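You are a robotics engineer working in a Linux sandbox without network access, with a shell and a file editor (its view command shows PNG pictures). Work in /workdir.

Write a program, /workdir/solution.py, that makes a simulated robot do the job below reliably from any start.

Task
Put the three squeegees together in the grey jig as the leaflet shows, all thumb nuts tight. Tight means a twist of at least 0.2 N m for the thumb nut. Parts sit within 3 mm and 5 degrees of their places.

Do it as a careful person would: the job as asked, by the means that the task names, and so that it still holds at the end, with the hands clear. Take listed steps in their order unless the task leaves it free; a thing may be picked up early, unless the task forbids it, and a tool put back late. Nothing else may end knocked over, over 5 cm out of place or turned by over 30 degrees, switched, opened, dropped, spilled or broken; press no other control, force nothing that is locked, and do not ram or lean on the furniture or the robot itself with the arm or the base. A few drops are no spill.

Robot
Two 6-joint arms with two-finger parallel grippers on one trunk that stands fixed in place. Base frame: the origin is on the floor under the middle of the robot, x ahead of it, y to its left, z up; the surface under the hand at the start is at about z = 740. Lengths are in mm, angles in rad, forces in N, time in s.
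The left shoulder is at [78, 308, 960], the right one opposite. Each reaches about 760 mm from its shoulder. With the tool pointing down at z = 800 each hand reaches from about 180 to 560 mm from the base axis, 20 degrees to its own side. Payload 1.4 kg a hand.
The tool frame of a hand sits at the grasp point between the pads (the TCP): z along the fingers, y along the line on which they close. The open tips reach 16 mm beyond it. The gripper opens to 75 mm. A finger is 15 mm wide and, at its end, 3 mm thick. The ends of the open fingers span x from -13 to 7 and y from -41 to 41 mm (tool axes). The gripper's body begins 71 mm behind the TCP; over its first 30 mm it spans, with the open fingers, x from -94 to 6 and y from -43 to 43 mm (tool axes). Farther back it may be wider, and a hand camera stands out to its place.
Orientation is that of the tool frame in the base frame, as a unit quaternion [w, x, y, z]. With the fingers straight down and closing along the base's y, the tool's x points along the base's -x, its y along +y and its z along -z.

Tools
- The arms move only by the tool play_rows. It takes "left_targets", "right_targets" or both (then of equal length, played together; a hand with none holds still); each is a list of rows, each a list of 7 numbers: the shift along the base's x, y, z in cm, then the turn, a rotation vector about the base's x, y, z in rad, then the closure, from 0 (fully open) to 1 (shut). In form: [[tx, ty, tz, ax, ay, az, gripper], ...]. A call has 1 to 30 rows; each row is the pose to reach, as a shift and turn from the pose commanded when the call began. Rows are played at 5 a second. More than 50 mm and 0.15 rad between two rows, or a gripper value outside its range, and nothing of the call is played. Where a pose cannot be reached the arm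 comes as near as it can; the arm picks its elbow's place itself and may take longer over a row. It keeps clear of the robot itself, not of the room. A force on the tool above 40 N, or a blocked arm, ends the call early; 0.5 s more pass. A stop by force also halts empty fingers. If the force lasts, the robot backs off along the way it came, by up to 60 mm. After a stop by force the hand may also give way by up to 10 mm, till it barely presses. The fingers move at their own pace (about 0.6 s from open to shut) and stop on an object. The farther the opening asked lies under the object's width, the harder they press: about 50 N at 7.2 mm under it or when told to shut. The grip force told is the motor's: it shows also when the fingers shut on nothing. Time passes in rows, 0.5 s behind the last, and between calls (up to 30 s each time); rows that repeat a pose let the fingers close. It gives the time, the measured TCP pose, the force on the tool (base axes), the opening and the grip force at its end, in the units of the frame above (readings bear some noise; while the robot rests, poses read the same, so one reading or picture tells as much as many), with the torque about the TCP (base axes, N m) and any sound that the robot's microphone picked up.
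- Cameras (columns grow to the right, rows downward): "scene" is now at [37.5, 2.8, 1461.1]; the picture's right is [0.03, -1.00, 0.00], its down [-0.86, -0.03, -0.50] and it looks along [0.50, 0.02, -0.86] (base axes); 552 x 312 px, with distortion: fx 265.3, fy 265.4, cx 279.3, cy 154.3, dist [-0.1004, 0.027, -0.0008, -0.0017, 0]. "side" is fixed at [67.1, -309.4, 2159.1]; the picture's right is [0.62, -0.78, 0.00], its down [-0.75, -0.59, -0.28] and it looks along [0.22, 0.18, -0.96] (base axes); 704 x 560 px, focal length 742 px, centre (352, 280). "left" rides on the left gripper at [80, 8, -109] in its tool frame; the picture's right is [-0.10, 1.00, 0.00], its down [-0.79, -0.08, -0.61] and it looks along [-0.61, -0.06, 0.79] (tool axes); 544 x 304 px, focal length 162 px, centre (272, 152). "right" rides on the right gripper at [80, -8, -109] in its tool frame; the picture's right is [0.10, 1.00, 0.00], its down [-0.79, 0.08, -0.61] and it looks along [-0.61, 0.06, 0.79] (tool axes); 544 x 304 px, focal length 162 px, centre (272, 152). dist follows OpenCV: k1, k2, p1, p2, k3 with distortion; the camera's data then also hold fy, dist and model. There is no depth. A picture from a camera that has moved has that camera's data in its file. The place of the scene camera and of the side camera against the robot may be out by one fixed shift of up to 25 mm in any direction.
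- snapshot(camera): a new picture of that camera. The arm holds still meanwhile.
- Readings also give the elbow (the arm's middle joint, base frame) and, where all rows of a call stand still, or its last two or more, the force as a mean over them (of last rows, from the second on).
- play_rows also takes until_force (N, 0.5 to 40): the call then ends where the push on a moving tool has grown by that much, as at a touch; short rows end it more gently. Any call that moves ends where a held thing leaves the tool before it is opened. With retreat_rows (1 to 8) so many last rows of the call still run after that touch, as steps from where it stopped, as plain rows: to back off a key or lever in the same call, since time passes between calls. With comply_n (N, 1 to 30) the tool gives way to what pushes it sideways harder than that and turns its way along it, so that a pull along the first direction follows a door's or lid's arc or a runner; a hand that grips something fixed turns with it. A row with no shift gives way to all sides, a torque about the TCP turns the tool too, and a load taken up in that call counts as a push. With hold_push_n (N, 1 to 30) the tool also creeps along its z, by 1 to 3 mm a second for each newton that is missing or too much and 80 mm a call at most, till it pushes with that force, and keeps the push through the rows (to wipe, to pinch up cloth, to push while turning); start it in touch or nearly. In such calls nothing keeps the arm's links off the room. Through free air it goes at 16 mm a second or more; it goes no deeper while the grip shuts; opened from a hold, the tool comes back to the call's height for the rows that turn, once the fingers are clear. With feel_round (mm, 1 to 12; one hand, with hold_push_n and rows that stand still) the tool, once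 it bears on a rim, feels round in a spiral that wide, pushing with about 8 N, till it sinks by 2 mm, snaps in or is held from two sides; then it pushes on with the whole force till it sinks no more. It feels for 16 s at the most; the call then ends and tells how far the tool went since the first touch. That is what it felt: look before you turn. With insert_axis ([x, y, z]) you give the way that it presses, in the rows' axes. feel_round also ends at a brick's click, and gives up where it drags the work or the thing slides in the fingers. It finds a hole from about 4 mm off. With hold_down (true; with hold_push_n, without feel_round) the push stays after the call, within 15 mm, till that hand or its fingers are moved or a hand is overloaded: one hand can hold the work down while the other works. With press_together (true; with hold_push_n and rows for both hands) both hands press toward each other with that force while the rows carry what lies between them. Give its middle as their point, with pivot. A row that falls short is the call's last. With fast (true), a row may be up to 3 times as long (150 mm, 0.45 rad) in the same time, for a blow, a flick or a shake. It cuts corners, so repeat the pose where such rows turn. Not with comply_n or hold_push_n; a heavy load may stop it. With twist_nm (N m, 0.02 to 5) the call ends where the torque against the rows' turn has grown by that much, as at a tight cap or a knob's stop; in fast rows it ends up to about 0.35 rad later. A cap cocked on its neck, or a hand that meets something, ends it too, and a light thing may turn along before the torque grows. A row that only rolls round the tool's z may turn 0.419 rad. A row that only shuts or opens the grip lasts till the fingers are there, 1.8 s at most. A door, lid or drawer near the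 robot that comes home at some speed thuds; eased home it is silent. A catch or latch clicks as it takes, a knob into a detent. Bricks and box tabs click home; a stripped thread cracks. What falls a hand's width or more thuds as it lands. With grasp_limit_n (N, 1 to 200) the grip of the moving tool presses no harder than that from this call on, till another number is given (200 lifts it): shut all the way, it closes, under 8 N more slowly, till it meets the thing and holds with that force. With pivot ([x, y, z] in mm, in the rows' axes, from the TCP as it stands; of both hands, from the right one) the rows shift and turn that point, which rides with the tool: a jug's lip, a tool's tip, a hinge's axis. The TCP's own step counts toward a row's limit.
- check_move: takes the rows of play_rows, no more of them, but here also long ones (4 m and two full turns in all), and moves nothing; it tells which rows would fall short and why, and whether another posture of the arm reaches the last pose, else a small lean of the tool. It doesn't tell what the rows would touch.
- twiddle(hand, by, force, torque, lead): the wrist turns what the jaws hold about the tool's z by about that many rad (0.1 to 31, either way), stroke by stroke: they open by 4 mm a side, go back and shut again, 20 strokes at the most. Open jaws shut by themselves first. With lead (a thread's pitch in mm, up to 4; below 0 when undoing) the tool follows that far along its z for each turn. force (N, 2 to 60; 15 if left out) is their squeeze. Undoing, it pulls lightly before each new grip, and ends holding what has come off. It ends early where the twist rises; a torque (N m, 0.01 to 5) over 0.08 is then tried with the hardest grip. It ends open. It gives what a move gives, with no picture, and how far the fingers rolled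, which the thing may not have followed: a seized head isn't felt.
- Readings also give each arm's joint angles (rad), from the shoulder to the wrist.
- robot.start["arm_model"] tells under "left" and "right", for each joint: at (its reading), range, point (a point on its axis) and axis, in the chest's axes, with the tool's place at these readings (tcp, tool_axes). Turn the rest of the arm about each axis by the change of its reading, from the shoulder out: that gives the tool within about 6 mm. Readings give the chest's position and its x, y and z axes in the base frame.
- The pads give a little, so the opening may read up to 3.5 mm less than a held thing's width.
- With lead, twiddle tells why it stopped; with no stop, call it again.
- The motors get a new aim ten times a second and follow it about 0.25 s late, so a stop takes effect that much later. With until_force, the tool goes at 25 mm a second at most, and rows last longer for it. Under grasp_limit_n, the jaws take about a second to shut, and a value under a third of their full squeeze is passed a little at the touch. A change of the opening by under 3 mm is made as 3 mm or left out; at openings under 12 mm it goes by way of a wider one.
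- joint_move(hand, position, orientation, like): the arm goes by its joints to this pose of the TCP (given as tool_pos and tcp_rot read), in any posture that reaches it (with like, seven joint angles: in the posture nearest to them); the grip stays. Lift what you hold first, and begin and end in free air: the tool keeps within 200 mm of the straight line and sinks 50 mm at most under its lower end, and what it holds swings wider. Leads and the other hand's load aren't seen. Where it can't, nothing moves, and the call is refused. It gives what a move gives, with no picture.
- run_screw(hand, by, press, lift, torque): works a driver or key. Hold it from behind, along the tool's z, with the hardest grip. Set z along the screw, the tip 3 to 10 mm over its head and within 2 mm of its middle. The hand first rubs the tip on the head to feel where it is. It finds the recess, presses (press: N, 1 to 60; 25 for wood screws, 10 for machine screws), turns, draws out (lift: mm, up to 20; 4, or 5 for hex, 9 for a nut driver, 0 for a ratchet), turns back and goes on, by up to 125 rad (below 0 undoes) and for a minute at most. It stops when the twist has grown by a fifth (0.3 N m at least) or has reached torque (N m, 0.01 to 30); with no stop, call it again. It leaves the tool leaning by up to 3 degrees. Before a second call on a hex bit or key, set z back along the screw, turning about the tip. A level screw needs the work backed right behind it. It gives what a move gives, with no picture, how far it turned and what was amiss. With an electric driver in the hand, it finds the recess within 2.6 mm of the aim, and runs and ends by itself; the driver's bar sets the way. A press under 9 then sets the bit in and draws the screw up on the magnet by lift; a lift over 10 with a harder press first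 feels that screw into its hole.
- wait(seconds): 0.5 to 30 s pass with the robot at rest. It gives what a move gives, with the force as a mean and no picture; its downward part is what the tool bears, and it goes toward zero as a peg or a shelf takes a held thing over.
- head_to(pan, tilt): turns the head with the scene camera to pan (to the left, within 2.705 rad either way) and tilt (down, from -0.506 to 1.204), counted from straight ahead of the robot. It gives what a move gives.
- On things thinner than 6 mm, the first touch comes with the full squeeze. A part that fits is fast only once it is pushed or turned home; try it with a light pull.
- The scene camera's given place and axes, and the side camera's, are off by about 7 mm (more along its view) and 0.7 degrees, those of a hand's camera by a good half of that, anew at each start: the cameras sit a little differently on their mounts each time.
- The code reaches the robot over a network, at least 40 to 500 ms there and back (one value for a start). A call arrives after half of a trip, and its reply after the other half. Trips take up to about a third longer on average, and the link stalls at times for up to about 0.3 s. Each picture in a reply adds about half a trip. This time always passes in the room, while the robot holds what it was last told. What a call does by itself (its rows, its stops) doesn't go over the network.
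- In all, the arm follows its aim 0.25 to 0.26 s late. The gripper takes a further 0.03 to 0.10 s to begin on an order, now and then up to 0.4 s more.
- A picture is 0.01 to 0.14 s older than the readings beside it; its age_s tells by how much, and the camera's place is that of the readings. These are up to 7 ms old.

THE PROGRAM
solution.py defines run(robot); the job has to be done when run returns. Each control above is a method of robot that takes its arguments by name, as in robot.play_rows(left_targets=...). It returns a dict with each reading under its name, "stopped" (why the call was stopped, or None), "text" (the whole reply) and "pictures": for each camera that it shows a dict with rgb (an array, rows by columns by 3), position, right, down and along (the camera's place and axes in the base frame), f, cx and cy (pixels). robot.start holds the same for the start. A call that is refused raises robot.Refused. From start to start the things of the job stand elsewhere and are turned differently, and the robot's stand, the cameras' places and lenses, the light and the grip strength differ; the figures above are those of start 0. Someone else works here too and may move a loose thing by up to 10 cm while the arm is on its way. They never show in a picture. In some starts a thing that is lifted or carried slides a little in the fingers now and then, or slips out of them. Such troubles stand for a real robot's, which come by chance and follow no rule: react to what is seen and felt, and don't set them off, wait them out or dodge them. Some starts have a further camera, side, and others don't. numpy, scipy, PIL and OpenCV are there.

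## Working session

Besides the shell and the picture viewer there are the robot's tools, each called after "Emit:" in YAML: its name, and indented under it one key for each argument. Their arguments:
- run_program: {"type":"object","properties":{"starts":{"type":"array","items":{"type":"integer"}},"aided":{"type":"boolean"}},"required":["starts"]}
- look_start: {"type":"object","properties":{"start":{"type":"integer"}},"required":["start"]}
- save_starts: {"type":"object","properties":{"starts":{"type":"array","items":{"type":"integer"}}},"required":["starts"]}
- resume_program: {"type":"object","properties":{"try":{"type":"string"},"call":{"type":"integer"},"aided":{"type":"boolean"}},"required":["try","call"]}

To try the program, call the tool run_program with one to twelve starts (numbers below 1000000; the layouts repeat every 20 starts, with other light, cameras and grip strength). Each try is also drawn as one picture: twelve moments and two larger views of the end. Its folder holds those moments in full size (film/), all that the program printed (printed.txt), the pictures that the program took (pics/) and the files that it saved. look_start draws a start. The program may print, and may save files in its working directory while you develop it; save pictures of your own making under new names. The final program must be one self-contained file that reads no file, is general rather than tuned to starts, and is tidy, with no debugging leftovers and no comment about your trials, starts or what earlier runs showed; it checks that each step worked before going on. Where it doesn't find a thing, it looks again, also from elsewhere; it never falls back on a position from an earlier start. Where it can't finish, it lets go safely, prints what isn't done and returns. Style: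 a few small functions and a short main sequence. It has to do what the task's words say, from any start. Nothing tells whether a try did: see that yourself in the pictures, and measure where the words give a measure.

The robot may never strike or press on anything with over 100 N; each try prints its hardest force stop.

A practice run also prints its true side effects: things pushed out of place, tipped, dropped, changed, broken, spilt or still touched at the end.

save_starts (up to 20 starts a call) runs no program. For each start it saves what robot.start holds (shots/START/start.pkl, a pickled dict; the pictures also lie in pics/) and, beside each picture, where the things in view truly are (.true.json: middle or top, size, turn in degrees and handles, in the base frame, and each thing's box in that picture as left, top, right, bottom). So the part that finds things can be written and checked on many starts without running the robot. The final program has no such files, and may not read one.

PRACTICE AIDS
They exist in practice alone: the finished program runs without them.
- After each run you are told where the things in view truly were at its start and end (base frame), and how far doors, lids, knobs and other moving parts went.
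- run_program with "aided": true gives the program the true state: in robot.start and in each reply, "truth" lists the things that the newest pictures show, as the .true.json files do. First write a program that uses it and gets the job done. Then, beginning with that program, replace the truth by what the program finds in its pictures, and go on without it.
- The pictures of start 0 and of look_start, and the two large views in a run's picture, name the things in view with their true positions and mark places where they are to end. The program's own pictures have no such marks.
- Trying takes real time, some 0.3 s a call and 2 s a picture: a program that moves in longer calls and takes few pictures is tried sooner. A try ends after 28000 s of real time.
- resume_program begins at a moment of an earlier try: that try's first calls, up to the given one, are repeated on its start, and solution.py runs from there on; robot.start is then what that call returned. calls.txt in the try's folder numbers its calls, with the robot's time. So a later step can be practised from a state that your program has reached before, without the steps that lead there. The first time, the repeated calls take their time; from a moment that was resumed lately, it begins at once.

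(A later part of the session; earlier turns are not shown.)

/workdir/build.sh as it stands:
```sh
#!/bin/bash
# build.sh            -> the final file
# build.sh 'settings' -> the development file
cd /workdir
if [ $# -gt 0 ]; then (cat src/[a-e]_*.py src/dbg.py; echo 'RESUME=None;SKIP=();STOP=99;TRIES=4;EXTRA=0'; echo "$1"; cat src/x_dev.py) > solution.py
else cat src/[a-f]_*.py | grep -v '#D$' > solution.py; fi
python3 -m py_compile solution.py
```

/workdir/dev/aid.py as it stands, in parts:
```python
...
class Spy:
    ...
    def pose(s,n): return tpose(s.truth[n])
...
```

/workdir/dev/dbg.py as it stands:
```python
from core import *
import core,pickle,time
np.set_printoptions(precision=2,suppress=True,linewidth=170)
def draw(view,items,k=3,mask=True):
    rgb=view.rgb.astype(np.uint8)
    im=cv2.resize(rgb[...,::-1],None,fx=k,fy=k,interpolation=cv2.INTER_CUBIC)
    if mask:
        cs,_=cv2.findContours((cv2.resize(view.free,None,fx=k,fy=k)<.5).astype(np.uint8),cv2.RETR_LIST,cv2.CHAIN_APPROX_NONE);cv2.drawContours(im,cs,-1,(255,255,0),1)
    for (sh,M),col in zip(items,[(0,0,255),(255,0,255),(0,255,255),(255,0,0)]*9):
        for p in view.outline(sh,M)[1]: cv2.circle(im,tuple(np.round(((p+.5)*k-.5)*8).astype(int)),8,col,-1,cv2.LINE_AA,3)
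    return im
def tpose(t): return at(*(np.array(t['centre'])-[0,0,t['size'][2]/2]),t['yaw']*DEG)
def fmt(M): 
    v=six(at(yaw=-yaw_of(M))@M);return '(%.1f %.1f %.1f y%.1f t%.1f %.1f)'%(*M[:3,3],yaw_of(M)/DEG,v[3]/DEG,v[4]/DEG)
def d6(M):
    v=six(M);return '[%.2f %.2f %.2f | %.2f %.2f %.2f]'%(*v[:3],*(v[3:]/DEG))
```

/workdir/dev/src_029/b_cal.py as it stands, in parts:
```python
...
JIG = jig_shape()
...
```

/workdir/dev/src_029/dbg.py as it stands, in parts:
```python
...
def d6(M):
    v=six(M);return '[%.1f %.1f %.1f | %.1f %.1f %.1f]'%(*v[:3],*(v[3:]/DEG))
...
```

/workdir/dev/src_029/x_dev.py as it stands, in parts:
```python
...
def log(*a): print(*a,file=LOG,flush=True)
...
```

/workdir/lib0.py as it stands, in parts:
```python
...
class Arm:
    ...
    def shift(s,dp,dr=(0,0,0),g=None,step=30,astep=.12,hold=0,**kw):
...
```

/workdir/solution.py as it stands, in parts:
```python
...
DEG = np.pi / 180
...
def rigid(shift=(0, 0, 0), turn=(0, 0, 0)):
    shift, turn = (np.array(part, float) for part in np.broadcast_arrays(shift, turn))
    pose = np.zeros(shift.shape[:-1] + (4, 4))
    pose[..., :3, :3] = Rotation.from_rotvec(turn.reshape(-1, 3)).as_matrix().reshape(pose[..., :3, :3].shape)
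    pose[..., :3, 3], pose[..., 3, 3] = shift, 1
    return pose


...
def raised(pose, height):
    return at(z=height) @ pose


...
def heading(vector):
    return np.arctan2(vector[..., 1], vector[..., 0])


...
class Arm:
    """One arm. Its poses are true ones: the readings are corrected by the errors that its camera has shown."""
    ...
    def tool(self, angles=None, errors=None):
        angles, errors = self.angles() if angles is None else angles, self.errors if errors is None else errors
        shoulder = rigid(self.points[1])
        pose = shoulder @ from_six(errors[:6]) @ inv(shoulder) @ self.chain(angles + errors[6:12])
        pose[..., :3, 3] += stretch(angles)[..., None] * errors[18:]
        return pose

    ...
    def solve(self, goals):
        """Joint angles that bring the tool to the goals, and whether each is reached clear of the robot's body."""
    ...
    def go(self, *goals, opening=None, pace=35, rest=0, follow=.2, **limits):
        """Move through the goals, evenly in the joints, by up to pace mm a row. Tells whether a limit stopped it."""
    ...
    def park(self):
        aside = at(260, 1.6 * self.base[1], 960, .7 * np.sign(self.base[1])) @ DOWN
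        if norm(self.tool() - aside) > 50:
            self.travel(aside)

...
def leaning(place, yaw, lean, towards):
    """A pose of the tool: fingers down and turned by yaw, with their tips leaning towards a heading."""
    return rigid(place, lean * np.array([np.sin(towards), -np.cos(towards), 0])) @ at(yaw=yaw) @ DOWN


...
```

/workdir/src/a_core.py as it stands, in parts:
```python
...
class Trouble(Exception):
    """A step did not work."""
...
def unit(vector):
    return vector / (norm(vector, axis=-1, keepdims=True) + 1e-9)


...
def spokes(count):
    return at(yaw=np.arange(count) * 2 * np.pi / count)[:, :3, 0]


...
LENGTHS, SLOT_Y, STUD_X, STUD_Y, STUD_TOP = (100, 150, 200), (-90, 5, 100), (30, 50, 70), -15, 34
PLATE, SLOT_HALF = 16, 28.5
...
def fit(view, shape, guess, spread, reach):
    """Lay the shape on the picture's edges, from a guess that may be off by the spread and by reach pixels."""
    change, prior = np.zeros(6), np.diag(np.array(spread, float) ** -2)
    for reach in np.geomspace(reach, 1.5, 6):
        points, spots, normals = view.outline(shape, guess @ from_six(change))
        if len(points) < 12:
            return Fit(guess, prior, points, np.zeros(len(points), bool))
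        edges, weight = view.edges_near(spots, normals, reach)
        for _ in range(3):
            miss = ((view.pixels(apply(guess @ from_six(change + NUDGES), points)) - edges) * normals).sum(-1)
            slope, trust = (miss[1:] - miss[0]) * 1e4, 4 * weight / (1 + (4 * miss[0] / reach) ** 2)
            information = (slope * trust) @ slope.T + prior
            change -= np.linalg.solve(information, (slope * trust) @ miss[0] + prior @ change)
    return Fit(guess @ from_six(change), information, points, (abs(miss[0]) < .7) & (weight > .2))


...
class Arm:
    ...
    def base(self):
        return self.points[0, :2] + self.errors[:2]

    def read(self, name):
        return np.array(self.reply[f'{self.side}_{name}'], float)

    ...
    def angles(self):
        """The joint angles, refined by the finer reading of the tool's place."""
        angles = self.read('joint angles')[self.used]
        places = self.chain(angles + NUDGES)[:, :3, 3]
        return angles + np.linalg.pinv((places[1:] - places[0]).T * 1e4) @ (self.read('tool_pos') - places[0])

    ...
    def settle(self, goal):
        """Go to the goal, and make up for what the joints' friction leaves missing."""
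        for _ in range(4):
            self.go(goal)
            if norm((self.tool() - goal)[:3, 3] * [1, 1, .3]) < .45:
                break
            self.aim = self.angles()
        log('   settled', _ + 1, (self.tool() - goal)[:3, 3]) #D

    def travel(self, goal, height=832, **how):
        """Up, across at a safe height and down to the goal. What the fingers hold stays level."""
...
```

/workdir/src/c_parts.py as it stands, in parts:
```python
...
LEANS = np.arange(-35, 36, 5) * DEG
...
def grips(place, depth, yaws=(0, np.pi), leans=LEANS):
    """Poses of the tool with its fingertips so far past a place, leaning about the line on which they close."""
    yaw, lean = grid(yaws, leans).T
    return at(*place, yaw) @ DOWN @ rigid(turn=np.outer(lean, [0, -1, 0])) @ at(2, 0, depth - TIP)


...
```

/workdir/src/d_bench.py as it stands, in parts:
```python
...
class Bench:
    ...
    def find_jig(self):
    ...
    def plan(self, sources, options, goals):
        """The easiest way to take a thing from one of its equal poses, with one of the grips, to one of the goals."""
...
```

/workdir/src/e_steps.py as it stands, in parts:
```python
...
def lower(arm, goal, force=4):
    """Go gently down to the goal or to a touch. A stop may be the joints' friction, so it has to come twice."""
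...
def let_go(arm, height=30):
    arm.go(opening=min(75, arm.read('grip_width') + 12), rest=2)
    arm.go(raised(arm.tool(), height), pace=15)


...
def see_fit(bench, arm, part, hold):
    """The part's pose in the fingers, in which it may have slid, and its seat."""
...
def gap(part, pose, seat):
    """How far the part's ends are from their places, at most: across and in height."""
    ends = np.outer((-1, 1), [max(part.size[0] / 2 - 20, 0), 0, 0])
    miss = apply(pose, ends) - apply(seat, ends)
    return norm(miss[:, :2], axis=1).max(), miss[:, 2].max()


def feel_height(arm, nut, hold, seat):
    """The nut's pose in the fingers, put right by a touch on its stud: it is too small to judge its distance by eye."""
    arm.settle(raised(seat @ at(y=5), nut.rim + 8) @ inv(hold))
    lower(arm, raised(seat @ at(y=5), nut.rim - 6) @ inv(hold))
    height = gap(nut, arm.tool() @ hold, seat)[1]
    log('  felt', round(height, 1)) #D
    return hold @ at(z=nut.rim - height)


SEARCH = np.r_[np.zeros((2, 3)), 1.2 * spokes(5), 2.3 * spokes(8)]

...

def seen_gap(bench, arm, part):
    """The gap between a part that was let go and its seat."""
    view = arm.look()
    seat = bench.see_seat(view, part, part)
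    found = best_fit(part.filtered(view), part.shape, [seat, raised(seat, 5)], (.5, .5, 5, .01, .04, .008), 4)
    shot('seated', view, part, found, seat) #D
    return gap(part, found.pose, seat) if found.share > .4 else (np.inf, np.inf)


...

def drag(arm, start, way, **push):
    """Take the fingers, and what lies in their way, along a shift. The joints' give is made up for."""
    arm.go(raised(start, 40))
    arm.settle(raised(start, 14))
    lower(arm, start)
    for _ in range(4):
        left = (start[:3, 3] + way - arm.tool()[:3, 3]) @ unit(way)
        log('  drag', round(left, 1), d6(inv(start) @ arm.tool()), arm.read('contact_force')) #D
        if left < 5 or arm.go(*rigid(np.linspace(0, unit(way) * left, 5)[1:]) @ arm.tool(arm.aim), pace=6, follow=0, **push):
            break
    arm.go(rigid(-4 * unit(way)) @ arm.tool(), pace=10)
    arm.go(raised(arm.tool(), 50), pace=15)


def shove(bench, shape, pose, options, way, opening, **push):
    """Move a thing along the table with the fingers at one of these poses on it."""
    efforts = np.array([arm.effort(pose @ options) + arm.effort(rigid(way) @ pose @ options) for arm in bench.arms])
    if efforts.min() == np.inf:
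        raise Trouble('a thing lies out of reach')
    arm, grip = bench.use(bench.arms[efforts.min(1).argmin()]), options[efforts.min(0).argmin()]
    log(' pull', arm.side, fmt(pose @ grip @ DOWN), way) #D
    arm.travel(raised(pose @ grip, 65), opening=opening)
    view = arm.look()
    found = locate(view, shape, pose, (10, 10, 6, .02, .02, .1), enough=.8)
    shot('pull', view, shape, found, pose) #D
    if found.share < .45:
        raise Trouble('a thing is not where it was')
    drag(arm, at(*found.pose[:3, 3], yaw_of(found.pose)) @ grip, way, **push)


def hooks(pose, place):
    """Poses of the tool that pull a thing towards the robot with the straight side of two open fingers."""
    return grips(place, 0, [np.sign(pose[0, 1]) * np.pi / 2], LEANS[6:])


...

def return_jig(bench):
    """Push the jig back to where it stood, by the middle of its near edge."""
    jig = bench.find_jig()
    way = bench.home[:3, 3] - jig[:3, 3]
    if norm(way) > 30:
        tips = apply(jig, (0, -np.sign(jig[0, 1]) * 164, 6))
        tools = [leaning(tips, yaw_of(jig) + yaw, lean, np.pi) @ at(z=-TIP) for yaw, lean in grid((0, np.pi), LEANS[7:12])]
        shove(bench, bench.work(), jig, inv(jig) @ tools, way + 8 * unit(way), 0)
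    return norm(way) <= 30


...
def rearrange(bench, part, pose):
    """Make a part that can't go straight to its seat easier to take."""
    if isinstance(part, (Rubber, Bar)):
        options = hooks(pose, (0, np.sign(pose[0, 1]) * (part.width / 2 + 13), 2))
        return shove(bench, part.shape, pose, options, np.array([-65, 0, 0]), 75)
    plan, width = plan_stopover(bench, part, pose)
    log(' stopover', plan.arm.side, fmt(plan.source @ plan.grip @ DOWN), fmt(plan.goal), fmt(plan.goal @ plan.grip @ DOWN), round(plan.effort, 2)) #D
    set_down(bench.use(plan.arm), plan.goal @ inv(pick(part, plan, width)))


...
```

Emit:
run_program:
  starts: [102,109,107,105]

```text
start 102: the program ran to its end; ended at 193 s after 126 calls; force stops 0; side effects: none; picture: runs/032_start102/film.png
truly, at the start (base frame, mm): squeegee jig middle [400.0, 100.0, 752.0], turned -90.0 degrees; long squeegee handle middle [579.0, 451.0, 766.0], turned 95.0 degrees; orange squeegee rubber middle [533.0, -181.0, 760.0], turned -90.0 degrees; long clamp bar middle [330.0, -183.0, 759.0], turned -90.0 degrees; medium squeegee handle middle [463.0, 424.0, 766.0], turned -98.0 degrees; green squeegee rubber middle [465.0, -182.0, 760.0], turned -90.0 degrees; medium clamp bar middle [280.0, -183.0, 759.0], turned -90.0 degrees; short squeegee handle middle [372.0, 432.0, 766.0], turned 97.0 degrees; blue squeegee rubber middle [397.0, -182.0, 760.0], turned -90.0 degrees; short clamp bar middle [230.0, -184.0, 759.0], turned -90.0 degrees; thumb nut middle [473.0, 288.0, 757.0], turned -94.0 degrees; thumb nut middle [232.0, 328.0, 757.0], turned 39.0 degrees; thumb nut middle [375.0, 348.0, 757.0], turned 149.0 degrees; thumb nut middle [363.0, 516.0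, 757.0], turned -178.0 degrees; thumb nut middle [203.0, 273.0, 753.0], turned -84.0 degrees; thumb nut middle [301.0, 288.0, 757.0], turned -85.0 degrees
truly, at the end (base frame, mm): squeegee jig middle [399.0, 100.0, 752.0], turned -90.0 degrees; long squeegee handle middle [579.0, 451.0, 766.0], turned 95.0 degrees; orange squeegee rubber middle [533.0, -181.0, 760.0], turned -90.0 degrees; long clamp bar middle [330.0, -183.0, 759.0], turned -90.0 degrees; medium squeegee handle middle [463.0, 424.0, 766.0], turned -98.0 degrees; green squeegee rubber middle [465.0, -182.0, 760.0], turned -90.0 degrees; medium clamp bar middle [280.0, -183.0, 759.0], turned -90.0 degrees; short squeegee handle middle [372.0, 432.0, 766.0], turned 97.0 degrees; blue squeegee rubber middle [397.0, -182.0, 760.0], turned -90.0 degrees; short clamp bar middle [230.0, -184.0, 759.0], turned -90.0 degrees; thumb nut middle [473.0, 288.0, 757.0], turned -94.0 degrees; thumb nut middle [232.0, 328.0, 757.0], turned 39.0 degrees; thumb nut middle [375.0, 348.0, 757.0], turned 149.0 degrees; thumb nut middle [363.0, 516.0, 757.0], turned -178.0 degrees; thumb nut middle [203.0, 273.0, 753.0], turned -84.0 degrees; thumb nut middle [301.0, 288.0, 757.0], turned -85.0 degrees
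NOT DONE a place is out of the left arm's reach
real 133 cpu 16

start 109: the program ran to its end; ended at 166 s after 121 calls; force stops 0; side effects: none; picture: runs/032_start109/film.png
truly, at the start (base frame, mm): squeegee jig middle [400.0, 0.0, 752.0], turned -90.0 degrees; long squeegee handle middle [548.0, 328.0, 766.0], turned -87.0 degrees; orange squeegee rubber middle [544.0, -301.0, 760.0], turned -90.0 degrees; long clamp bar middle [341.0, -301.0, 759.0], turned -90.0 degrees; medium squeegee handle middle [448.0, 299.0, 766.0], turned -87.0 degrees; green squeegee rubber middle [476.0, -301.0, 760.0], turned -90.0 degrees; medium clamp bar middle [291.0, -301.0, 759.0], turned -90.0 degrees; short squeegee handle middle [361.0, 294.0, 766.0], turned -87.0 degrees; blue squeegee rubber middle [408.0, -301.0, 760.0], turned -90.0 degrees; short clamp bar middle [241.0, -301.0, 759.0], turned -90.0 degrees; thumb nut middle [308.0, 209.0, 757.0], turned -73.0 degrees; thumb nut middle [209.0, 402.0, 751.0], turned -26.0 degrees; thumb nut middle [407.0, 432.0, 750.0], turned 36.0 degrees; thumb nut middle [389.0, 209.0, 757.0], turned -154.0 degrees; thumb nut middle [209.0, 330.0, 753.0], turned -86.0 degrees; thumb nut middle [221.0, 216.0, 752.0], turned -24.0 degrees
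truly, at the end (base frame, mm): squeegee jig middle [400.0, 0.0, 752.0], turned -90.0 degrees; long squeegee handle middle [548.0, 328.0, 766.0], turned -87.0 degrees; orange squeegee rubber middle [544.0, -301.0, 760.0], turned -90.0 degrees; long clamp bar middle [341.0, -301.0, 759.0], turned -90.0 degrees; medium squeegee handle middle [448.0, 299.0, 766.0], turned -87.0 degrees; green squeegee rubber middle [476.0, -301.0, 760.0], turned -90.0 degrees; medium clamp bar middle [291.0, -301.0, 759.0], turned -90.0 degrees; short squeegee handle middle [361.0, 294.0, 766.0], turned -87.0 degrees; blue squeegee rubber middle [408.0, -301.0, 760.0], turned -90.0 degrees; short clamp bar middle [241.0, -301.0, 759.0], turned -90.0 degrees; thumb nut middle [308.0, 209.0, 757.0], turned -73.0 degrees; thumb nut middle [209.0, 402.0, 751.0], turned -26.0 degrees; thumb nut middle [407.0, 432.0, 750.0], turned 36.0 degrees; thumb nut middle [389.0, 209.0, 757.0], turned -154.0 degrees; thumb nut middle [209.0, 330.0, 753.0], turned -86.0 degrees; thumb nut middle [221.0, 216.0, 752.0], turned -24.0 degrees
NOT DONE a place is out of the right arm's reach
real 121 cpu 16

start 107: the program ran to its end; ended at 119 s after 97 calls; force stops 0; side effects: none; picture: runs/032_start107/film.png
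truly, at the start (base frame, mm): squeegee jig middle [500.0, 0.0, 752.0], turned -90.0 degrees; long squeegee handle middle [631.0, 351.0, 766.0], turned 88.0 degrees; orange squeegee rubber middle [638.0, -290.0, 760.0], turned -86.0 degrees; long clamp bar middle [435.0, -304.0, 759.0], turned -86.0 degrees; medium squeegee handle middle [603.0, 191.0, 766.0], turned -170.0 degrees; green squeegee rubber middle [570.0, -294.0, 760.0], turned -86.0 degrees; medium clamp bar middle [386.0, -308.0, 759.0], turned -86.0 degrees; short squeegee handle middle [461.0, 295.0, 766.0], turned -90.0 degrees; blue squeegee rubber middle [502.0, -299.0, 760.0], turned -86.0 degrees; short clamp bar middle [336.0, -311.0, 759.0], turned -86.0 degrees; thumb nut middle [561.0, 354.0, 757.0], turned 31.0 degrees; thumb nut middle [465.0, 406.0, 757.0], turned -1.0 degrees; thumb nut middle [332.0, 432.0, 749.0], turned 65.0 degrees; thumb nut middle [487.0, 183.0, 757.0], turned 25.0 degrees; thumb nut middle [437.0, 200.0, 757.0], turned 15.0 degrees; thumb nut middle [373.0, 261.0, 757.0], turned 58.0 degrees
truly, at the end (base frame, mm): squeegee jig middle [354.0, 1.0, 751.0], turned -90.0 degrees; long squeegee handle middle [631.0, 351.0, 766.0], turned 88.0 degrees; orange squeegee rubber middle [638.0, -290.0, 760.0], turned -86.0 degrees; long clamp bar middle [435.0, -304.0, 759.0], turned -86.0 degrees; medium squeegee handle middle [603.0, 191.0, 766.0], turned -170.0 degrees; green squeegee rubber middle [570.0, -294.0, 760.0], turned -86.0 degrees; medium clamp bar middle [386.0, -308.0, 759.0], turned -86.0 degrees; short squeegee handle middle [461.0, 295.0, 766.0], turned -90.0 degrees; blue squeegee rubber middle [502.0, -299.0, 760.0], turned -86.0 degrees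; short clamp bar middle [336.0, -311.0, 759.0], turned -86.0 degrees; thumb nut middle [561.0, 354.0, 757.0], turned 31.0 degrees; thumb nut middle [465.0, 406.0, 757.0], turned -1.0 degrees; thumb nut middle [332.0, 432.0, 749.0], turned 65.0 degrees; thumb nut middle [487.0, 183.0, 757.0], turned 25.0 degrees; thumb nut middle [437.0, 200.0, 757.0], turned 15.0 degrees; thumb nut middle [373.0, 261.0, 757.0], turned 58.0 degrees
NOT DONE a thing lies out of reach
real 98 cpu 18

start 105: the program ran to its end; ended at 262 s after 174 calls; force stops 0; side effects: none; picture: runs/032_start105/film.png
truly, at the start (base frame, mm): squeegee jig middle [456.0, 110.0, 752.0], turned 92.0 degrees; long squeegee handle middle [638.0, 404.0, 766.0], turned -89.0 degrees; orange squeegee rubber middle [630.0, -183.0, 760.0], turned -90.0 degrees; long clamp bar middle [427.0, -184.0, 759.0], turned -90.0 degrees; medium squeegee handle middle [551.0, 402.0, 766.0], turned -89.0 degrees; green squeegee rubber middle [562.0, -183.0, 760.0], turned -90.0 degrees; medium clamp bar middle [377.0, -184.0, 759.0], turned -90.0 degrees; short squeegee handle middle [414.0, 418.0, 766.0], turned 89.0 degrees; blue squeegee rubber middle [494.0, -184.0, 760.0], turned -90.0 degrees; short clamp bar middle [327.0, -184.0, 759.0], turned -90.0 degrees; thumb nut middle [486.0, 308.0, 757.0], turned 151.0 degrees; thumb nut middle [567.0, 520.0, 757.0], turned -57.0 degrees; thumb nut middle [349.0, 358.0, 757.0], turned 26.0 degrees; thumb nut middle [342.0, 512.0, 757.0], turned -114.0 degrees; thumb nut middle [328.0, 458.0, 757.0], turned 17.0 degrees; thumb nut middle [444.0, 539.0, 753.0], turned 179.0 degrees
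truly, at the end (base frame, mm): squeegee jig middle [406.0, 105.0, 751.0], turned 90.0 degrees; long squeegee handle middle [638.0, 404.0, 766.0], turned -89.0 degrees; orange squeegee rubber middle [630.0, -183.0, 760.0], turned -90.0 degrees; long clamp bar middle [427.0, -184.0, 759.0], turned -90.0 degrees; medium squeegee handle middle [551.0, 402.0, 766.0], turned -89.0 degrees; green squeegee rubber middle [562.0, -183.0, 760.0], turned -90.0 degrees; medium clamp bar middle [377.0, -184.0, 759.0], turned -90.0 degrees; short squeegee handle middle [414.0, 418.0, 766.0], turned 89.0 degrees; blue squeegee rubber middle [494.0, -184.0, 760.0], turned -90.0 degrees; short clamp bar middle [327.0, -184.0, 759.0], turned -90.0 degrees; thumb nut middle [486.0, 308.0, 757.0], turned 151.0 degrees; thumb nut middle [567.0, 520.0, 757.0], turned -57.0 degrees; thumb nut middle [349.0, 358.0, 757.0], turned 26.0 degrees; thumb nut middle [342.0, 512.0, 757.0], turned -114.0 degrees; thumb nut middle [328.0, 458.0, 757.0], turned 17.0 degrees; thumb nut middle [444.0, 539.0, 753.0], turned 179.0 degrees
NOT DONE it does not come right
real 192 cpu 20
```

```bash
cd /workdir && for s in 102 109 107 105; do echo "#$s"; sed -n '/CHECKPOINT/,$p' runs/032_start$s/log.txt | grep -v "CHECKP" | head -30 | cut -c1-150; done
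```

```text
#102
== fetch_jig t 101.0
jig (404.3 123.2 740.0 y-89.4 t0.1 0.1) 0.98
 pull left (300.1 122.0 771.9 y0.6 t0.1 4.9) [-32.48   0.     0.  ]
   ~78 pull  0.98 [-0.8 -0.8 -0.1 | -0.0 0.0 0.1] (403.5 124.0 739.9 y-89.3 t0.1 0.1)
   settled 4 [ 0.14  0.39 -0.37]
  lowered [-0.5 0.4 0.4 | -0.3 -0.0 0.3] [ 0.  -0.4  2.8] None
  drag 32.0 [0.5 0.4 -0.4 | 0.3 -0.0 -0.3] [ 0.  -0.4  2.8]
  drag 20.9 [11.6 -1.6 0.7 | 0.6 -5.0 0.5] [6.9 0.7 6. ]
TROUBLE a place is out of the left arm's reach
== fetch_jig t 121.1
jig (404.0 123.2 740.0 y-89.4 t0.1 0.1) 0.99
 pull left (299.9 122.0 771.9 y0.6 t0.1 4.9) [-32.25   0.     0.  ]
   ~91 pull  0.97 [-0.4 -1.2 -0.4 | -0.1 0.1 0.1] (402.8 123.6 739.6 y-89.3 t0.0 0.1)
   settled 4 [ 0.03  0.15 -0.72]
  lowered [0.7 -0.9 0.5 | -0.0 -0.2 0.1] [-0.5  1.4  2.2] None
  drag 33.0 [-0.7 -0.9 -0.5 | 0.0 -0.2 -0.1] [-0.5  1.4  2.2]
  drag 21.1 [11.2 -3.1 0.3 | 0.3 -5.0 0.4] [6.8 1.  6.1]
TROUBLE a place is out of the left arm's reach
== fetch_jig t 143.3
jig (403.9 123.2 740.0 y-89.4 t0.1 0.1) 0.99
 pull left (299.7 122.0 771.9 y0.6 t0.1 4.9) [-32.05   0.     0.  ]
   ~104 pull  0.96 [0.3 -1.6 -0.3 | -0.1 0.1 -0.1] (402.3 122.9 739.7 y-89.5 t-0.0 0.1)
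   settled 4 [-0.14 -0.73  0.83]
  lowered [-0.6 -0.2 0.7 | -0.0 0.0 -0.1] [-0.3  0.9 -0.2] None
  drag 31.5 [0.6 -0.2 -0.7 | 0.0 0.0 0.1] [-0.3  0.9 -0.2]
  drag 21.2 [10.9 -3.0 0.4 | 0.3 -4.8 0.3] [7.4 2.1 6.7]
TROUBLE a place is out of the left arm's reach
== fetch_jig t 165.3
jig (403.3 123.2 740.0 y-89.3 t0.1 0.0) 0.98
 pull left (299.2 121.9 771.9 y0.7 t0.0 4.9) [-31.51   0.     0.  ]
#109
== fetch_jig t 90.1
jig (397.2 15.5 740.0 y-89.8 t-0.1 -0.0) 0.97
 pull right (293.1 15.1 772.3 y0.2 t-0.0 5.1) [-30.69   0.     0.  ]
   ~77 pull  1.0 [0.9 -0.1 -0.6 | -0.1 -0.1 -0.1] (397.1 14.6 739.4 y-89.9 t-0.2 -0.1)
   settled 4 [0.95 0.94 0.47]
  lowered [0.6 0.1 1.4 | 0.1 0.2 0.2] [-0.3 -0.5  0.1] None
  drag 31.4 [-0.6 0.1 -1.4 | -0.1 0.2 -0.2] [-0.3 -0.5  0.1]
TROUBLE a place is out of the right arm's reach
== fetch_jig t 105.9
jig (397.2 15.5 740.0 y-89.8 t-0.1 -0.0) 0.97
 pull right (293.1 15.1 772.3 y0.2 t-0.0 5.1) [-30.69   0.     0.  ]
   ~89 pull  0.98 [0.3 0.3 0.2 | 0.1 -0.1 -0.2] (397.5 15.2 740.2 y-89.9 t-0.0 -0.1)
   settled 3 [ 0.01 -0.32  0.05]
  lowered [0.8 0.6 1.8 | 0.2 -0.2 -0.3] [ 0.4 -0.6  0.6] None
  drag 31.6 [-0.8 0.6 -1.8 | -0.2 -0.2 0.3] [ 0.4 -0.6  0.6]
TROUBLE a place is out of the right arm's reach
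== fetch_jig t 123.1
jig (397.2 15.5 740.0 y-89.8 t-0.1 -0.0) 0.96
 pull right (293.1 15.1 772.3 y0.2 t-0.0 5.1) [-30.69   0.     0.  ]
   ~100 pull  0.99 [0.7 -0.1 -0.5 | -0.0 -0.2 -0.1] (397.1 14.8 739.5 y-89.9 t-0.1 -0.2)
   settled 4 [ 0.12 -0.09  0.35]
  lowered [0.2 0.9 2.1 | 0.3 -0.2 0.0] [-0.1  0.7  0.8] None
  drag 31.1 [-0.2 0.9 -2.1 | -0.3 -0.2 -0.0] [-0.1  0.7  0.8]
TROUBLE a place is out of the right arm's reach
== fetch_jig t 140.9
jig (397.2 15.5 740.0 y-89.8 t-0.1 -0.0) 0.96
 pull right (293.1 15.1 772.3 y0.2 t-0.0 5.1) [-30.67   0.     0.  ]
   ~112 pull  0.99 [0.8 -0.3 -0.1 | -0.1 -0.1 -0.1] (396.9 14.8 739.9 y-89.9 t-0.2 -0.1)
   settled 4 [ 0.08  0.64 -0.47]
  lowered [-0.2 0.2 1.2 | 0.2 0.1 -0.0] [ 0.1  0.5 -0.2] None
#107
== fetch_jig t 77.4
jig (500.8 -19.7 740.0 y-90.2 t-0.1 0.0) 0.99
 pull left (396.7 -19.3 772.3 y-0.2 t0.0 5.1) [-123.08    0.      0.  ]
   ~76 pull  0.98 [-0.8 0.0 -0.3 | -0.2 0.1 0.1] (500.8 -18.9 739.7 y-90.1 t-0.2 0.2)
   settled 4 [ 0.59  0.17 -0.53]
  lowered [-0.2 -0.2 3.0 | -0.2 -0.2 -0.3] [ 0.4 -0.5 -0.8] None
  drag 123.1 [0.2 -0.2 -3.0 | 0.2 -0.2 0.3] [ 0.4 -0.5 -0.8]
  drag 33.8 [89.3 -11.0 3.6 | 1.8 -8.5 0.5] [ 8.1 -0.7  2.6]
TROUBLE a place is out of the left arm's reach
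== fetch_jig t 101.0
jig (355.1 -18.6 740.0 y-90.1 t-0.1 0.0) 0.99
== return_jig t 106.9
jig (355.1 -18.6 740.0 y-90.1 t-0.1 0.0) 0.99
TROUBLE a thing lies out of reach
== return_jig t 106.9
jig (355.1 -18.6 740.0 y-90.1 t-0.1 0.0) 0.99
TROUBLE a thing lies out of reach
== return_jig t 106.9
jig (355.1 -18.6 740.0 y-90.1 t-0.1 0.0) 0.99
TROUBLE a thing lies out of reach
== return_jig t 106.9
jig (355.1 -18.6 740.0 y-90.1 t-0.1 0.0) 0.99
TROUBLE a thing lies out of reach
#105
== fetch_jig t 87.6
jig (467.7 133.8 740.0 y92.2 t-0.0 -0.0) 0.99
 pull left (539.4 136.5 771.4 y2.2 t0.0 -10.0) [-84.   0.   0.]
   ~79 pull  0.98 [1.2 -3.0 0.3 | -0.4 -0.0 0.1] (470.7 135.1 740.3 y92.3 t-0.4 -0.1)
   settled 4 [ 0.68 -0.34 -0.9 ]
  lowered [1.9 -0.7 1.9 | -0.0 -0.1 -0.2] [ 0.7  0.  -0.7] None
  drag 85.6 [-1.9 -0.7 -1.9 | 0.0 -0.1 0.2] [ 0.7  0.  -0.7]
  drag 60.3 [23.5 -4.5 -4.5 | 0.8 -13.5 0.1] [11.8 -0.2  6.3]
  drag 16.4 [66.6 -11.1 -14.6 | 2.1 -17.5 0.5] [14.5  1.7  7.3]
  drag -27.8 [110.8 -8.5 -18.0 | 2.2 -10.9 0.3] [ 7.4 -0.4 10.7]
== fetch_jig t 116.5
jig (425.6 128.1 740.0 y93.5 t-0.0 -0.0) 0.99
 pull left (499.9 132.7 772.0 y3.5 t0.0 -0.0) [-41.84   0.     0.  ]
   ~95 pull  0.97 [0.8 -1.6 -0.1 | -0.2 -0.0 -0.0] (427.2 129.0 739.9 y93.5 t-0.2 -0.1)
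   settled 4 [-1.1   0.18 -0.87]
  lowered [1.3 -0.2 2.3 | 0.0 -0.3 -0.1] [-0.8  0.   0.3] None
  drag 43.2 [-1.3 -0.2 -2.3 | -0.0 -0.3 0.1] [-0.8  0.   0.3]
  drag 28.5 [13.4 -0.2 0.3 | 0.3 -7.2 0.3] [ 8.  -0.3  7.3]
  drag 22.6 [19.4 -1.4 0.3 | 0.4 -12.6 0.2] [11.7  1.5  6.1]
  drag 4.1 [38.1 -4.1 -1.8 | 1.2 -13.4 0.6] [10.   1.7  6.1]
== fetch_jig t 143.7
jig (403.9 126.2 740.0 y93.3 t-0.0 -0.0) 0.99
== return_jig t 148.4
jig (403.9 126.2 740.0 y93.3 t-0.0 -0.0) 0.99
 pull left (243.0 116.8 761.7 y-86.7 t-10.0 0.6) [71.75  8.51 -0.  ]
   ~114 pull  0.97 [-0.2 1.6 -2.1 | -0.0 0.2 -0.0] (402.4 126.0 737.9 y93.3 t-0.1 0.1)
   settled 4 [-0.94 -1.2   0.08]
  lowered [-0.3 -1.4 -1.4 | 0.2 -0.1 0.3] [-0.4  0.4  1.5] None
  drag 73.9 [0.3 -1.4 1.4 | -0.2 -0.1 -0.3] [-0.4  0.4  1.5]
  drag 39.6 [14.4 30.1 -12.6 | 10.1 1.2 -3.4] [-13.5  -1.3  -1.4]
```

```bash
cd /workdir && cat > tmp/exp3.py <<'EOF'
def run(robot):
    rng=np.random.default_rng(0);out=[]
    arm=Arm(robot,'left');Arm(robot,'right').park()
    def err(g): return (arm.tool()-g)[:3,3]
    for k in range(8):
        x,y,ln=[(280,60,0),(380,0,0),(460,60,10),(450,-40,25)][k%4]
        h=heading(np.array([x,y])-arm.base);G=leaning((x,y,830),h+rng.uniform(-.5,.5),ln*DEG,h)
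        for st in 'abcde':
            g=rigid(rng.uniform(-2,2,3))@G
            arm.go(rigid(rng.uniform(-8,8,3)+[0,0,25])@G);E=[]
            for it in range(5):
                if st=='a': arm.go(g,follow=1)
                if st=='b': arm.go(g,follow=.5)
                if st=='c':
                    q=arm.solve(g)[0];arm.go(*[arm.tool(q+a*DEG*np.array([.3,.3,.3,.6,.6,.6])) for a in(1,-.8,.6,-.45,.3,-.2,.1,0)],follow=.5)
                if st=='d': arm.go(rigid([2,2,6])@g,g,pace=3,follow=.8)
                if st=='e': arm.go(*[rigid([r*np.cos(t),r*np.sin(t),.5*r*np.cos(t+1)])@g for r,t in zip((2.5,2.2,1.9,1.6,1.3,1,.7,.4,0),np.arange(9)*2.1)],follow=.5)
                E.append(err(g))
            a0=arm.tool();arm.go(raised(g,-4),pace=2.5,follow=0);E.append(err(raised(g,-4)))
            out.append((k,st,np.array(E)))
    pickle.dump(out,open('e.pkl','wb'))
    for st in 'abcde':
        E=np.array([o[2] for o in out if o[1]==st]);print(st,'xy rms',np.sqrt((E[...,:2]**2).sum(-1).mean(0)),'drift',np.sqrt(((E[:,-1]-E[:,-2])[:,:2]**2).sum(-1).mean()).round(2),'z',np.sqrt((E[...,2]**2).mean(0)))
EOF
cat src/[a-e]_*.py src/dbg.py tmp/exp3.py > solution.py; python3 -m py_compile solution.py
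```

```text
(no output)
```

Emit:
run_program:
  starts: [102]

```text
start 102: the program ran to its end; ended at 447 s after 281 calls; force stops 0; side effects: none; picture: runs/033_start102/film.png
truly, at the start (base frame, mm): squeegee jig middle [400.0, 100.0, 752.0], turned -90.0 degrees; long squeegee handle middle [579.0, 451.0, 766.0], turned 95.0 degrees; orange squeegee rubber middle [533.0, -181.0, 760.0], turned -90.0 degrees; long clamp bar middle [330.0, -183.0, 759.0], turned -90.0 degrees; medium squeegee handle middle [463.0, 424.0, 766.0], turned -98.0 degrees; green squeegee rubber middle [465.0, -182.0, 760.0], turned -90.0 degrees; medium clamp bar middle [280.0, -183.0, 759.0], turned -90.0 degrees; short squeegee handle middle [372.0, 432.0, 766.0], turned 97.0 degrees; blue squeegee rubber middle [397.0, -182.0, 760.0], turned -90.0 degrees; short clamp bar middle [230.0, -184.0, 759.0], turned -90.0 degrees; thumb nut middle [473.0, 288.0, 757.0], turned -94.0 degrees; thumb nut middle [232.0, 328.0, 757.0], turned 39.0 degrees; thumb nut middle [375.0, 348.0, 757.0], turned 149.0 degrees; thumb nut middle [363.0, 516.0, 757.0], turned -178.0 degrees; thumb nut middle [203.0, 273.0, 753.0], turned -84.0 degrees; thumb nut middle [301.0, 288.0, 757.0], turned -85.0 degrees
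truly, at the end (base frame, mm): squeegee jig middle [400.0, 100.0, 752.0], turned -90.0 degrees; long squeegee handle middle [579.0, 451.0, 766.0], turned 95.0 degrees; orange squeegee rubber middle [533.0, -181.0, 760.0], turned -90.0 degrees; long clamp bar middle [330.0, -183.0, 759.0], turned -90.0 degrees; medium squeegee handle middle [463.0, 424.0, 766.0], turned -98.0 degrees; green squeegee rubber middle [465.0, -182.0, 760.0], turned -90.0 degrees; medium clamp bar middle [280.0, -183.0, 759.0], turned -90.0 degrees; short squeegee handle middle [372.0, 432.0, 766.0], turned 97.0 degrees; blue squeegee rubber middle [397.0, -182.0, 760.0], turned -90.0 degrees; short clamp bar middle [230.0, -184.0, 759.0], turned -90.0 degrees; thumb nut middle [473.0, 288.0, 757.0], turned -94.0 degrees; thumb nut middle [232.0, 328.0, 757.0], turned 39.0 degrees; thumb nut middle [375.0, 348.0, 757.0], turned 149.0 degrees; thumb nut middle [363.0, 516.0, 757.0], turned -178.0 degrees; thumb nut middle [203.0, 273.0, 753.0], turned -84.0 degrees; thumb nut middle [301.0, 288.0, 757.0], turned -85.0 degrees
a xy rms [1.69 0.97 0.86 0.83 0.69 0.9 ] drift 1.11 z [1.52 0.86 1.31 0.7  0.62 1.63]
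b xy rms [1.72 0.86 0.89 0.72 0.93 0.92] drift 1.34 z [2.26 0.75 0.46 0.85 0.74 0.88]
c xy rms [1.22 0.99 0.95 1.03 0.85 0.8 ] drift 1.11 z [0.86 1.01 0.42 0.59 0.75 1.39]
d xy rms [1.   0.71 0.52 1.36 0.75 1.02] drift 1.2 z [1.59 0.82 0.52 0.5  0.58 0.37]
e xy rms [0.78 1.14 0.77 0.86 0.95 0.57] drift 1.03 z [0.69 0.89 0.62 0.45 0.56 1.05]
```

```bash
cd /workdir && python3 - <<'EOF'
def sub(f,a,b):
    s=open(f).read();assert s.count(a)==1,(f,a);open(f,'w').write(s.replace(a,b))
def between(f,a,b,new):
    s=open(f).read();i=s.index(a);j=s.index(b,i);open(f,'w').write(s[:i]+new+s[j:])
A='src/a_core.py';E='src/e_steps.py'
between(A,'        for _ in range(4):\n            self.go(goal)','        log(','''        for _ in range(3):
            self.go(goal, follow=.5)
            if norm((self.tool() - goal)[:3, 3]) < 1.3:
                break
''')
between(E,'SEARCH =','def seen_gap','''SEARCH = rigid(np.r_[np.zeros((2, 3)), spokes(4), np.zeros((1, 3)), 2 * spokes(7)])


def insert(bench, part, plan, hold):
    """Line the held part up over its seat and lower it. Where it doesn't go in, try a little to the side."""
    arm, twin = plan.arm, inv(bench.jig @ part.seat) @ plan.goal
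    arm.travel(raised(plan.goal @ inv(hold), part.rim + 14))
    seen, seat = see_fit(bench, arm, part, hold)
    if isinstance(part, Nut):
        hold = seen = feel_height(arm, part, seen, seat @ twin)
    arm.go(raised(seat @ twin, part.rim + 5) @ inv(seen), pace=10)
    seen, seat = see_fit(bench, arm, part, hold)
    for aside in twin @ SEARCH:
        arm.settle(raised(seat @ aside, part.rim + 3.5) @ inv(seen))
        lower(arm, raised(seat @ aside, part.release - 1) @ inv(seen))
        seen, seat = see_fit(bench, arm, part, hold)
        across, height = gap(part, arm.tool() @ seen, seat @ twin)
        log('  down', round(across, 2), round(height, 1), d6(inv(seat @ twin) @ arm.tool() @ seen)) #D
        if across < 3 and height < part.rim - 4:
            return let_go(arm)
        arm.go(raised(arm.tool(), max(4, part.rim + 4 - height)), pace=10)
    raise Trouble(f'the {part.name} does not go into its place')


''')
sub(E,'''    log('  felt', round(height, 1)) #D
''','''    log('  felt', round(height, 1)) #D
    arm.go(raised(arm.tool(), 5))
''')
between(E,'def drag(','def shove','''def drag(arm, start, way):
    """Take the fingers, and what lies in their way, along a shift. The joints' give is made up for."""
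    arm.go(raised(start, 40))
    arm.settle(raised(start, 14))
    lower(arm, start)
    steps, lag = int(norm(way) / 8) + 1, 0
    for share in np.minimum(np.arange(1, steps + 10) / steps, 1):
        wanted = arm.solve(rigid(share * way) @ start)[0]
        arm.go(arm.tool(wanted + lag), pace=8, follow=0)
        lag += .6 * (wanted - arm.angles())
        log('  drag', round(share, 2), (arm.tool() - arm.tool(wanted))[:3, 3], arm.read('contact_force'), (arm.tool(wanted + lag) - arm.tool(wanted))[:3, 3]) #D
        if arm.read('contact_force')[2] > 5:
            start = raised(start, 1)
        if share == 1 and norm(arm.tool() - arm.tool(wanted)) < 4:
            break
    arm.go(rigid(-4 * unit(way)) @ arm.tool(), pace=10)
    arm.go(raised(arm.tool(), 50), pace=15)


''')
sub(E,"def shove(bench, shape, pose, options, way, opening, **push):","def shove(bench, shape, pose, options, way, opening):")
sub(E,"@ grip, way, **push)","@ grip, way)")
between(E,'def hooks','def return_jig','''def hooks(pose, y, z):
    """Poses of the tool that pull a thing by a face at its y, with the straight side of two open fingers."""
    ahead = np.sign(pose[0, 1])
    return grips((0, y + 13 * ahead, z), 0, [ahead * np.pi / 2], LEANS[6:])


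def fetch_jig(bench):
    """The far studs are beyond the hands' reach, so the empty jig is pulled nearer by a wall of its short slot."""
    jig = bench.find_jig()
    bench.home = jig if bench.home is None else bench.home
    beyond = jig[0, 3] - np.mean([arm.base[0] for arm in bench.arms]) - 315
    if beyond > 15:
        wall = SLOT_Y[0] + SLOT_HALF + (8 if jig[0, 1] > 0 else 0)
        shove(bench, JIG, jig, hooks(jig, wall, PLATE + 2), np.array([-beyond - 7, 0, 0]), 75)
    return beyond <= 15


''')
sub(E,"hooks(pose, (0, np.sign(pose[0, 1]) * (part.width / 2 + 13), 2))","hooks(pose, np.sign(pose[0, 1]) * part.width / 2, 2)")
EOF
./build.sh 'STOP=99;SKIP=tuple(range(3,24))'
```

```text
(no output)
```

Emit:
run_program:
  starts: [102,107,105,100]

```text
start 102: the program ran to its end; ended at 140 s after 99 calls; force stops 0; side effects: none; picture: runs/034_start102/film.png
truly, at the start (base frame, mm): squeegee jig middle [400.0, 100.0, 752.0], turned -90.0 degrees; long squeegee handle middle [579.0, 451.0, 766.0], turned 95.0 degrees; orange squeegee rubber middle [533.0, -181.0, 760.0], turned -90.0 degrees; long clamp bar middle [330.0, -183.0, 759.0], turned -90.0 degrees; medium squeegee handle middle [463.0, 424.0, 766.0], turned -98.0 degrees; green squeegee rubber middle [465.0, -182.0, 760.0], turned -90.0 degrees; medium clamp bar middle [280.0, -183.0, 759.0], turned -90.0 degrees; short squeegee handle middle [372.0, 432.0, 766.0], turned 97.0 degrees; blue squeegee rubber middle [397.0, -182.0, 760.0], turned -90.0 degrees; short clamp bar middle [230.0, -184.0, 759.0], turned -90.0 degrees; thumb nut middle [473.0, 288.0, 757.0], turned -94.0 degrees; thumb nut middle [232.0, 328.0, 757.0], turned 39.0 degrees; thumb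 nut middle [375.0, 348.0, 757.0], turned 149.0 degrees; thumb nut middle [363.0, 516.0, 757.0], turned -178.0 degrees; thumb nut middle [203.0, 273.0, 753.0], turned -84.0 degrees; thumb nut middle [301.0, 288.0, 757.0], turned -85.0 degrees
truly, at the end (base frame, mm): squeegee jig middle [378.0, 98.0, 752.0], turned -89.0 degrees; long squeegee handle middle [579.0, 451.0, 766.0], turned 95.0 degrees; orange squeegee rubber middle [533.0, -181.0, 760.0], turned -90.0 degrees; long clamp bar middle [330.0, -183.0, 759.0], turned -90.0 degrees; medium squeegee handle middle [463.0, 424.0, 766.0], turned -98.0 degrees; green squeegee rubber middle [465.0, -182.0, 760.0], turned -90.0 degrees; medium clamp bar middle [280.0, -183.0, 759.0], turned -90.0 degrees; short squeegee handle middle [372.0, 432.0, 766.0], turned 97.0 degrees; blue squeegee rubber middle [397.0, -182.0, 760.0], turned -90.0 degrees; short clamp bar middle [230.0, -184.0, 759.0], turned -90.0 degrees; thumb nut middle [473.0, 288.0, 757.0], turned -94.0 degrees; thumb nut middle [232.0, 328.0, 757.0], turned 39.0 degrees; thumb nut middle [375.0, 348.0, 757.0], turned 149.0 degrees; thumb nut middle [363.0, 516.0, 757.0], turned -178.0 degrees; thumb nut middle [203.0, 273.0, 753.0], turned -84.0 degrees; thumb nut middle [301.0, 288.0, 757.0], turned -85.0 degrees
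real 87 cpu 14

start 107: the program ran to its end; ended at 189 s after 143 calls; force stops 0; side effects: none; picture: runs/034_start107/film.png
truly, at the start (base frame, mm): squeegee jig middle [500.0, 0.0, 752.0], turned -90.0 degrees; long squeegee handle middle [631.0, 351.0, 766.0], turned 88.0 degrees; orange squeegee rubber middle [638.0, -290.0, 760.0], turned -86.0 degrees; long clamp bar middle [435.0, -304.0, 759.0], turned -86.0 degrees; medium squeegee handle middle [603.0, 191.0, 766.0], turned -170.0 degrees; green squeegee rubber middle [570.0, -294.0, 760.0], turned -86.0 degrees; medium clamp bar middle [386.0, -308.0, 759.0], turned -86.0 degrees; short squeegee handle middle [461.0, 295.0, 766.0], turned -90.0 degrees; blue squeegee rubber middle [502.0, -299.0, 760.0], turned -86.0 degrees; short clamp bar middle [336.0, -311.0, 759.0], turned -86.0 degrees; thumb nut middle [561.0, 354.0, 757.0], turned 31.0 degrees; thumb nut middle [465.0, 406.0, 757.0], turned -1.0 degrees; thumb nut middle [332.0, 432.0, 749.0], turned 65.0 degrees; thumb nut middle [487.0, 183.0, 757.0], turned 25.0 degrees; thumb nut middle [437.0, 200.0, 757.0], turned 15.0 degrees; thumb nut middle [373.0, 261.0, 757.0], turned 58.0 degrees
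truly, at the end (base frame, mm): squeegee jig middle [375.0, -4.0, 751.0], turned -90.0 degrees; long squeegee handle middle [631.0, 351.0, 766.0], turned 88.0 degrees; orange squeegee rubber middle [638.0, -290.0, 760.0], turned -86.0 degrees; long clamp bar middle [435.0, -304.0, 759.0], turned -86.0 degrees; medium squeegee handle middle [603.0, 191.0, 766.0], turned -170.0 degrees; green squeegee rubber middle [570.0, -294.0, 760.0], turned -86.0 degrees; medium clamp bar middle [386.0, -308.0, 759.0], turned -86.0 degrees; short squeegee handle middle [461.0, 295.0, 766.0], turned -90.0 degrees; blue squeegee rubber middle [502.0, -299.0, 760.0], turned -86.0 degrees; short clamp bar middle [336.0, -311.0, 759.0], turned -86.0 degrees; thumb nut middle [561.0, 354.0, 757.0], turned 31.0 degrees; thumb nut middle [465.0, 406.0, 757.0], turned -1.0 degrees; thumb nut middle [332.0, 432.0, 749.0], turned 65.0 degrees; thumb nut middle [487.0, 183.0, 757.0], turned 25.0 degrees; thumb nut middle [437.0, 200.0, 757.0], turned 15.0 degrees; thumb nut middle [373.0, 261.0, 757.0], turned 58.0 degrees
NOT DONE a place is out of the left arm's reach
real 115 cpu 17

start 105: the program ran to its end; ended at 286 s after 224 calls; force stops 3, the hardest at 44 N; side effects: none; picture: runs/034_start105/film.png
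truly, at the start (base frame, mm): squeegee jig middle [456.0, 110.0, 752.0], turned 92.0 degrees; long squeegee handle middle [638.0, 404.0, 766.0], turned -89.0 degrees; orange squeegee rubber middle [630.0, -183.0, 760.0], turned -90.0 degrees; long clamp bar middle [427.0, -184.0, 759.0], turned -90.0 degrees; medium squeegee handle middle [551.0, 402.0, 766.0], turned -89.0 degrees; green squeegee rubber middle [562.0, -183.0, 760.0], turned -90.0 degrees; medium clamp bar middle [377.0, -184.0, 759.0], turned -90.0 degrees; short squeegee handle middle [414.0, 418.0, 766.0], turned 89.0 degrees; blue squeegee rubber middle [494.0, -184.0, 760.0], turned -90.0 degrees; short clamp bar middle [327.0, -184.0, 759.0], turned -90.0 degrees; thumb nut middle [486.0, 308.0, 757.0], turned 151.0 degrees; thumb nut middle [567.0, 520.0, 757.0], turned -57.0 degrees; thumb nut middle [349.0, 358.0, 757.0], turned 26.0 degrees; thumb nut middle [342.0, 512.0, 757.0], turned -114.0 degrees; thumb nut middle [328.0, 458.0, 757.0], turned 17.0 degrees; thumb nut middle [444.0, 539.0, 753.0], turned 179.0 degrees
truly, at the end (base frame, mm): squeegee jig middle [406.0, 107.0, 751.0], turned 90.0 degrees; long squeegee handle middle [638.0, 404.0, 766.0], turned -89.0 degrees; orange squeegee rubber middle [630.0, -183.0, 760.0], turned -90.0 degrees; long clamp bar middle [427.0, -184.0, 759.0], turned -90.0 degrees; medium squeegee handle middle [551.0, 402.0, 766.0], turned -89.0 degrees; green squeegee rubber middle [562.0, -183.0, 760.0], turned -90.0 degrees; medium clamp bar middle [377.0, -184.0, 759.0], turned -90.0 degrees; short squeegee handle middle [414.0, 418.0, 766.0], turned 89.0 degrees; blue squeegee rubber middle [494.0, -184.0, 760.0], turned -90.0 degrees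; short clamp bar middle [327.0, -184.0, 759.0], turned -90.0 degrees; thumb nut middle [486.0, 308.0, 757.0], turned 151.0 degrees; thumb nut middle [567.0, 520.0, 757.0], turned -57.0 degrees; thumb nut middle [349.0, 358.0, 757.0], turned 26.0 degrees; thumb nut middle [342.0, 512.0, 757.0], turned -114.0 degrees; thumb nut middle [328.0, 458.0, 757.0], turned 17.0 degrees; thumb nut middle [444.0, 539.0, 753.0], turned 179.0 degrees
NOT DONE stopped in row 3 (left hand): the force on the tool passed its limit at 42 N (the readings are from after the stop); the commanded pose is now the measured one
real 180 cpu 19

start 100: the program ran to its end; ended at 285 s after 208 calls; force stops 3, the hardest at 40 N; side effects: none; picture: runs/034_start100/film.png
truly, at the start (base frame, mm): squeegee jig middle [500.0, -50.0, 752.0], turned -90.0 degrees; long squeegee handle middle [624.0, 318.0, 766.0], turned -91.0 degrees; orange squeegee rubber middle [636.0, -367.0, 760.0], turned -89.0 degrees; long clamp bar middle [433.0, -370.0, 759.0], turned -89.0 degrees; medium squeegee handle middle [527.0, 240.0, 766.0], turned -88.0 degrees; green squeegee rubber middle [568.0, -368.0, 760.0], turned -89.0 degrees; medium clamp bar middle [383.0, -370.0, 759.0], turned -89.0 degrees; short squeegee handle middle [440.0, 237.0, 766.0], turned -88.0 degrees; blue squeegee rubber middle [500.0, -369.0, 760.0], turned -89.0 degrees; short clamp bar middle [333.0, -371.0, 759.0], turned -89.0 degrees; thumb nut middle [506.0, 383.0, 748.0], turned 176.0 degrees; thumb nut middle [445.0, 371.0, 752.0], turned 81.0 degrees; thumb nut middle [312.0, 343.0, 757.0], turned 95.0 degrees; thumb nut middle [540.0, 131.0, 757.0], turned -157.0 degrees; thumb nut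 middle [380.0, 276.0, 757.0], turned 171.0 degrees; thumb nut middle [320.0, 298.0, 757.0], turned -5.0 degrees
truly, at the end (base frame, mm): squeegee jig middle [406.0, -53.0, 751.0], turned -90.0 degrees; long squeegee handle middle [624.0, 318.0, 766.0], turned -91.0 degrees; orange squeegee rubber middle [636.0, -367.0, 760.0], turned -89.0 degrees; long clamp bar middle [433.0, -370.0, 759.0], turned -89.0 degrees; medium squeegee handle middle [527.0, 240.0, 766.0], turned -88.0 degrees; green squeegee rubber middle [568.0, -368.0, 760.0], turned -89.0 degrees; medium clamp bar middle [383.0, -370.0, 759.0], turned -89.0 degrees; short squeegee handle middle [440.0, 237.0, 766.0], turned -88.0 degrees; blue squeegee rubber middle [500.0, -369.0, 760.0], turned -89.0 degrees; short clamp bar middle [333.0, -371.0, 759.0], turned -89.0 degrees; thumb nut middle [506.0, 383.0, 748.0], turned 176.0 degrees; thumb nut middle [445.0, 371.0, 752.0], turned 81.0 degrees; thumb nut middle [312.0, 343.0, 757.0], turned 95.0 degrees; thumb nut middle [540.0, 131.0, 757.0], turned -157.0 degrees; thumb nut middle [380.0, 276.0, 757.0], turned 171.0 degrees; thumb nut middle [320.0, 298.0, 757.0], turned -5.0 degrees
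NOT DONE stopped in row 4 (left hand): the force on the tool passed its limit at 40 N (the readings are from after the stop); the commanded pose is now the measured one
real 178 cpu 18
```

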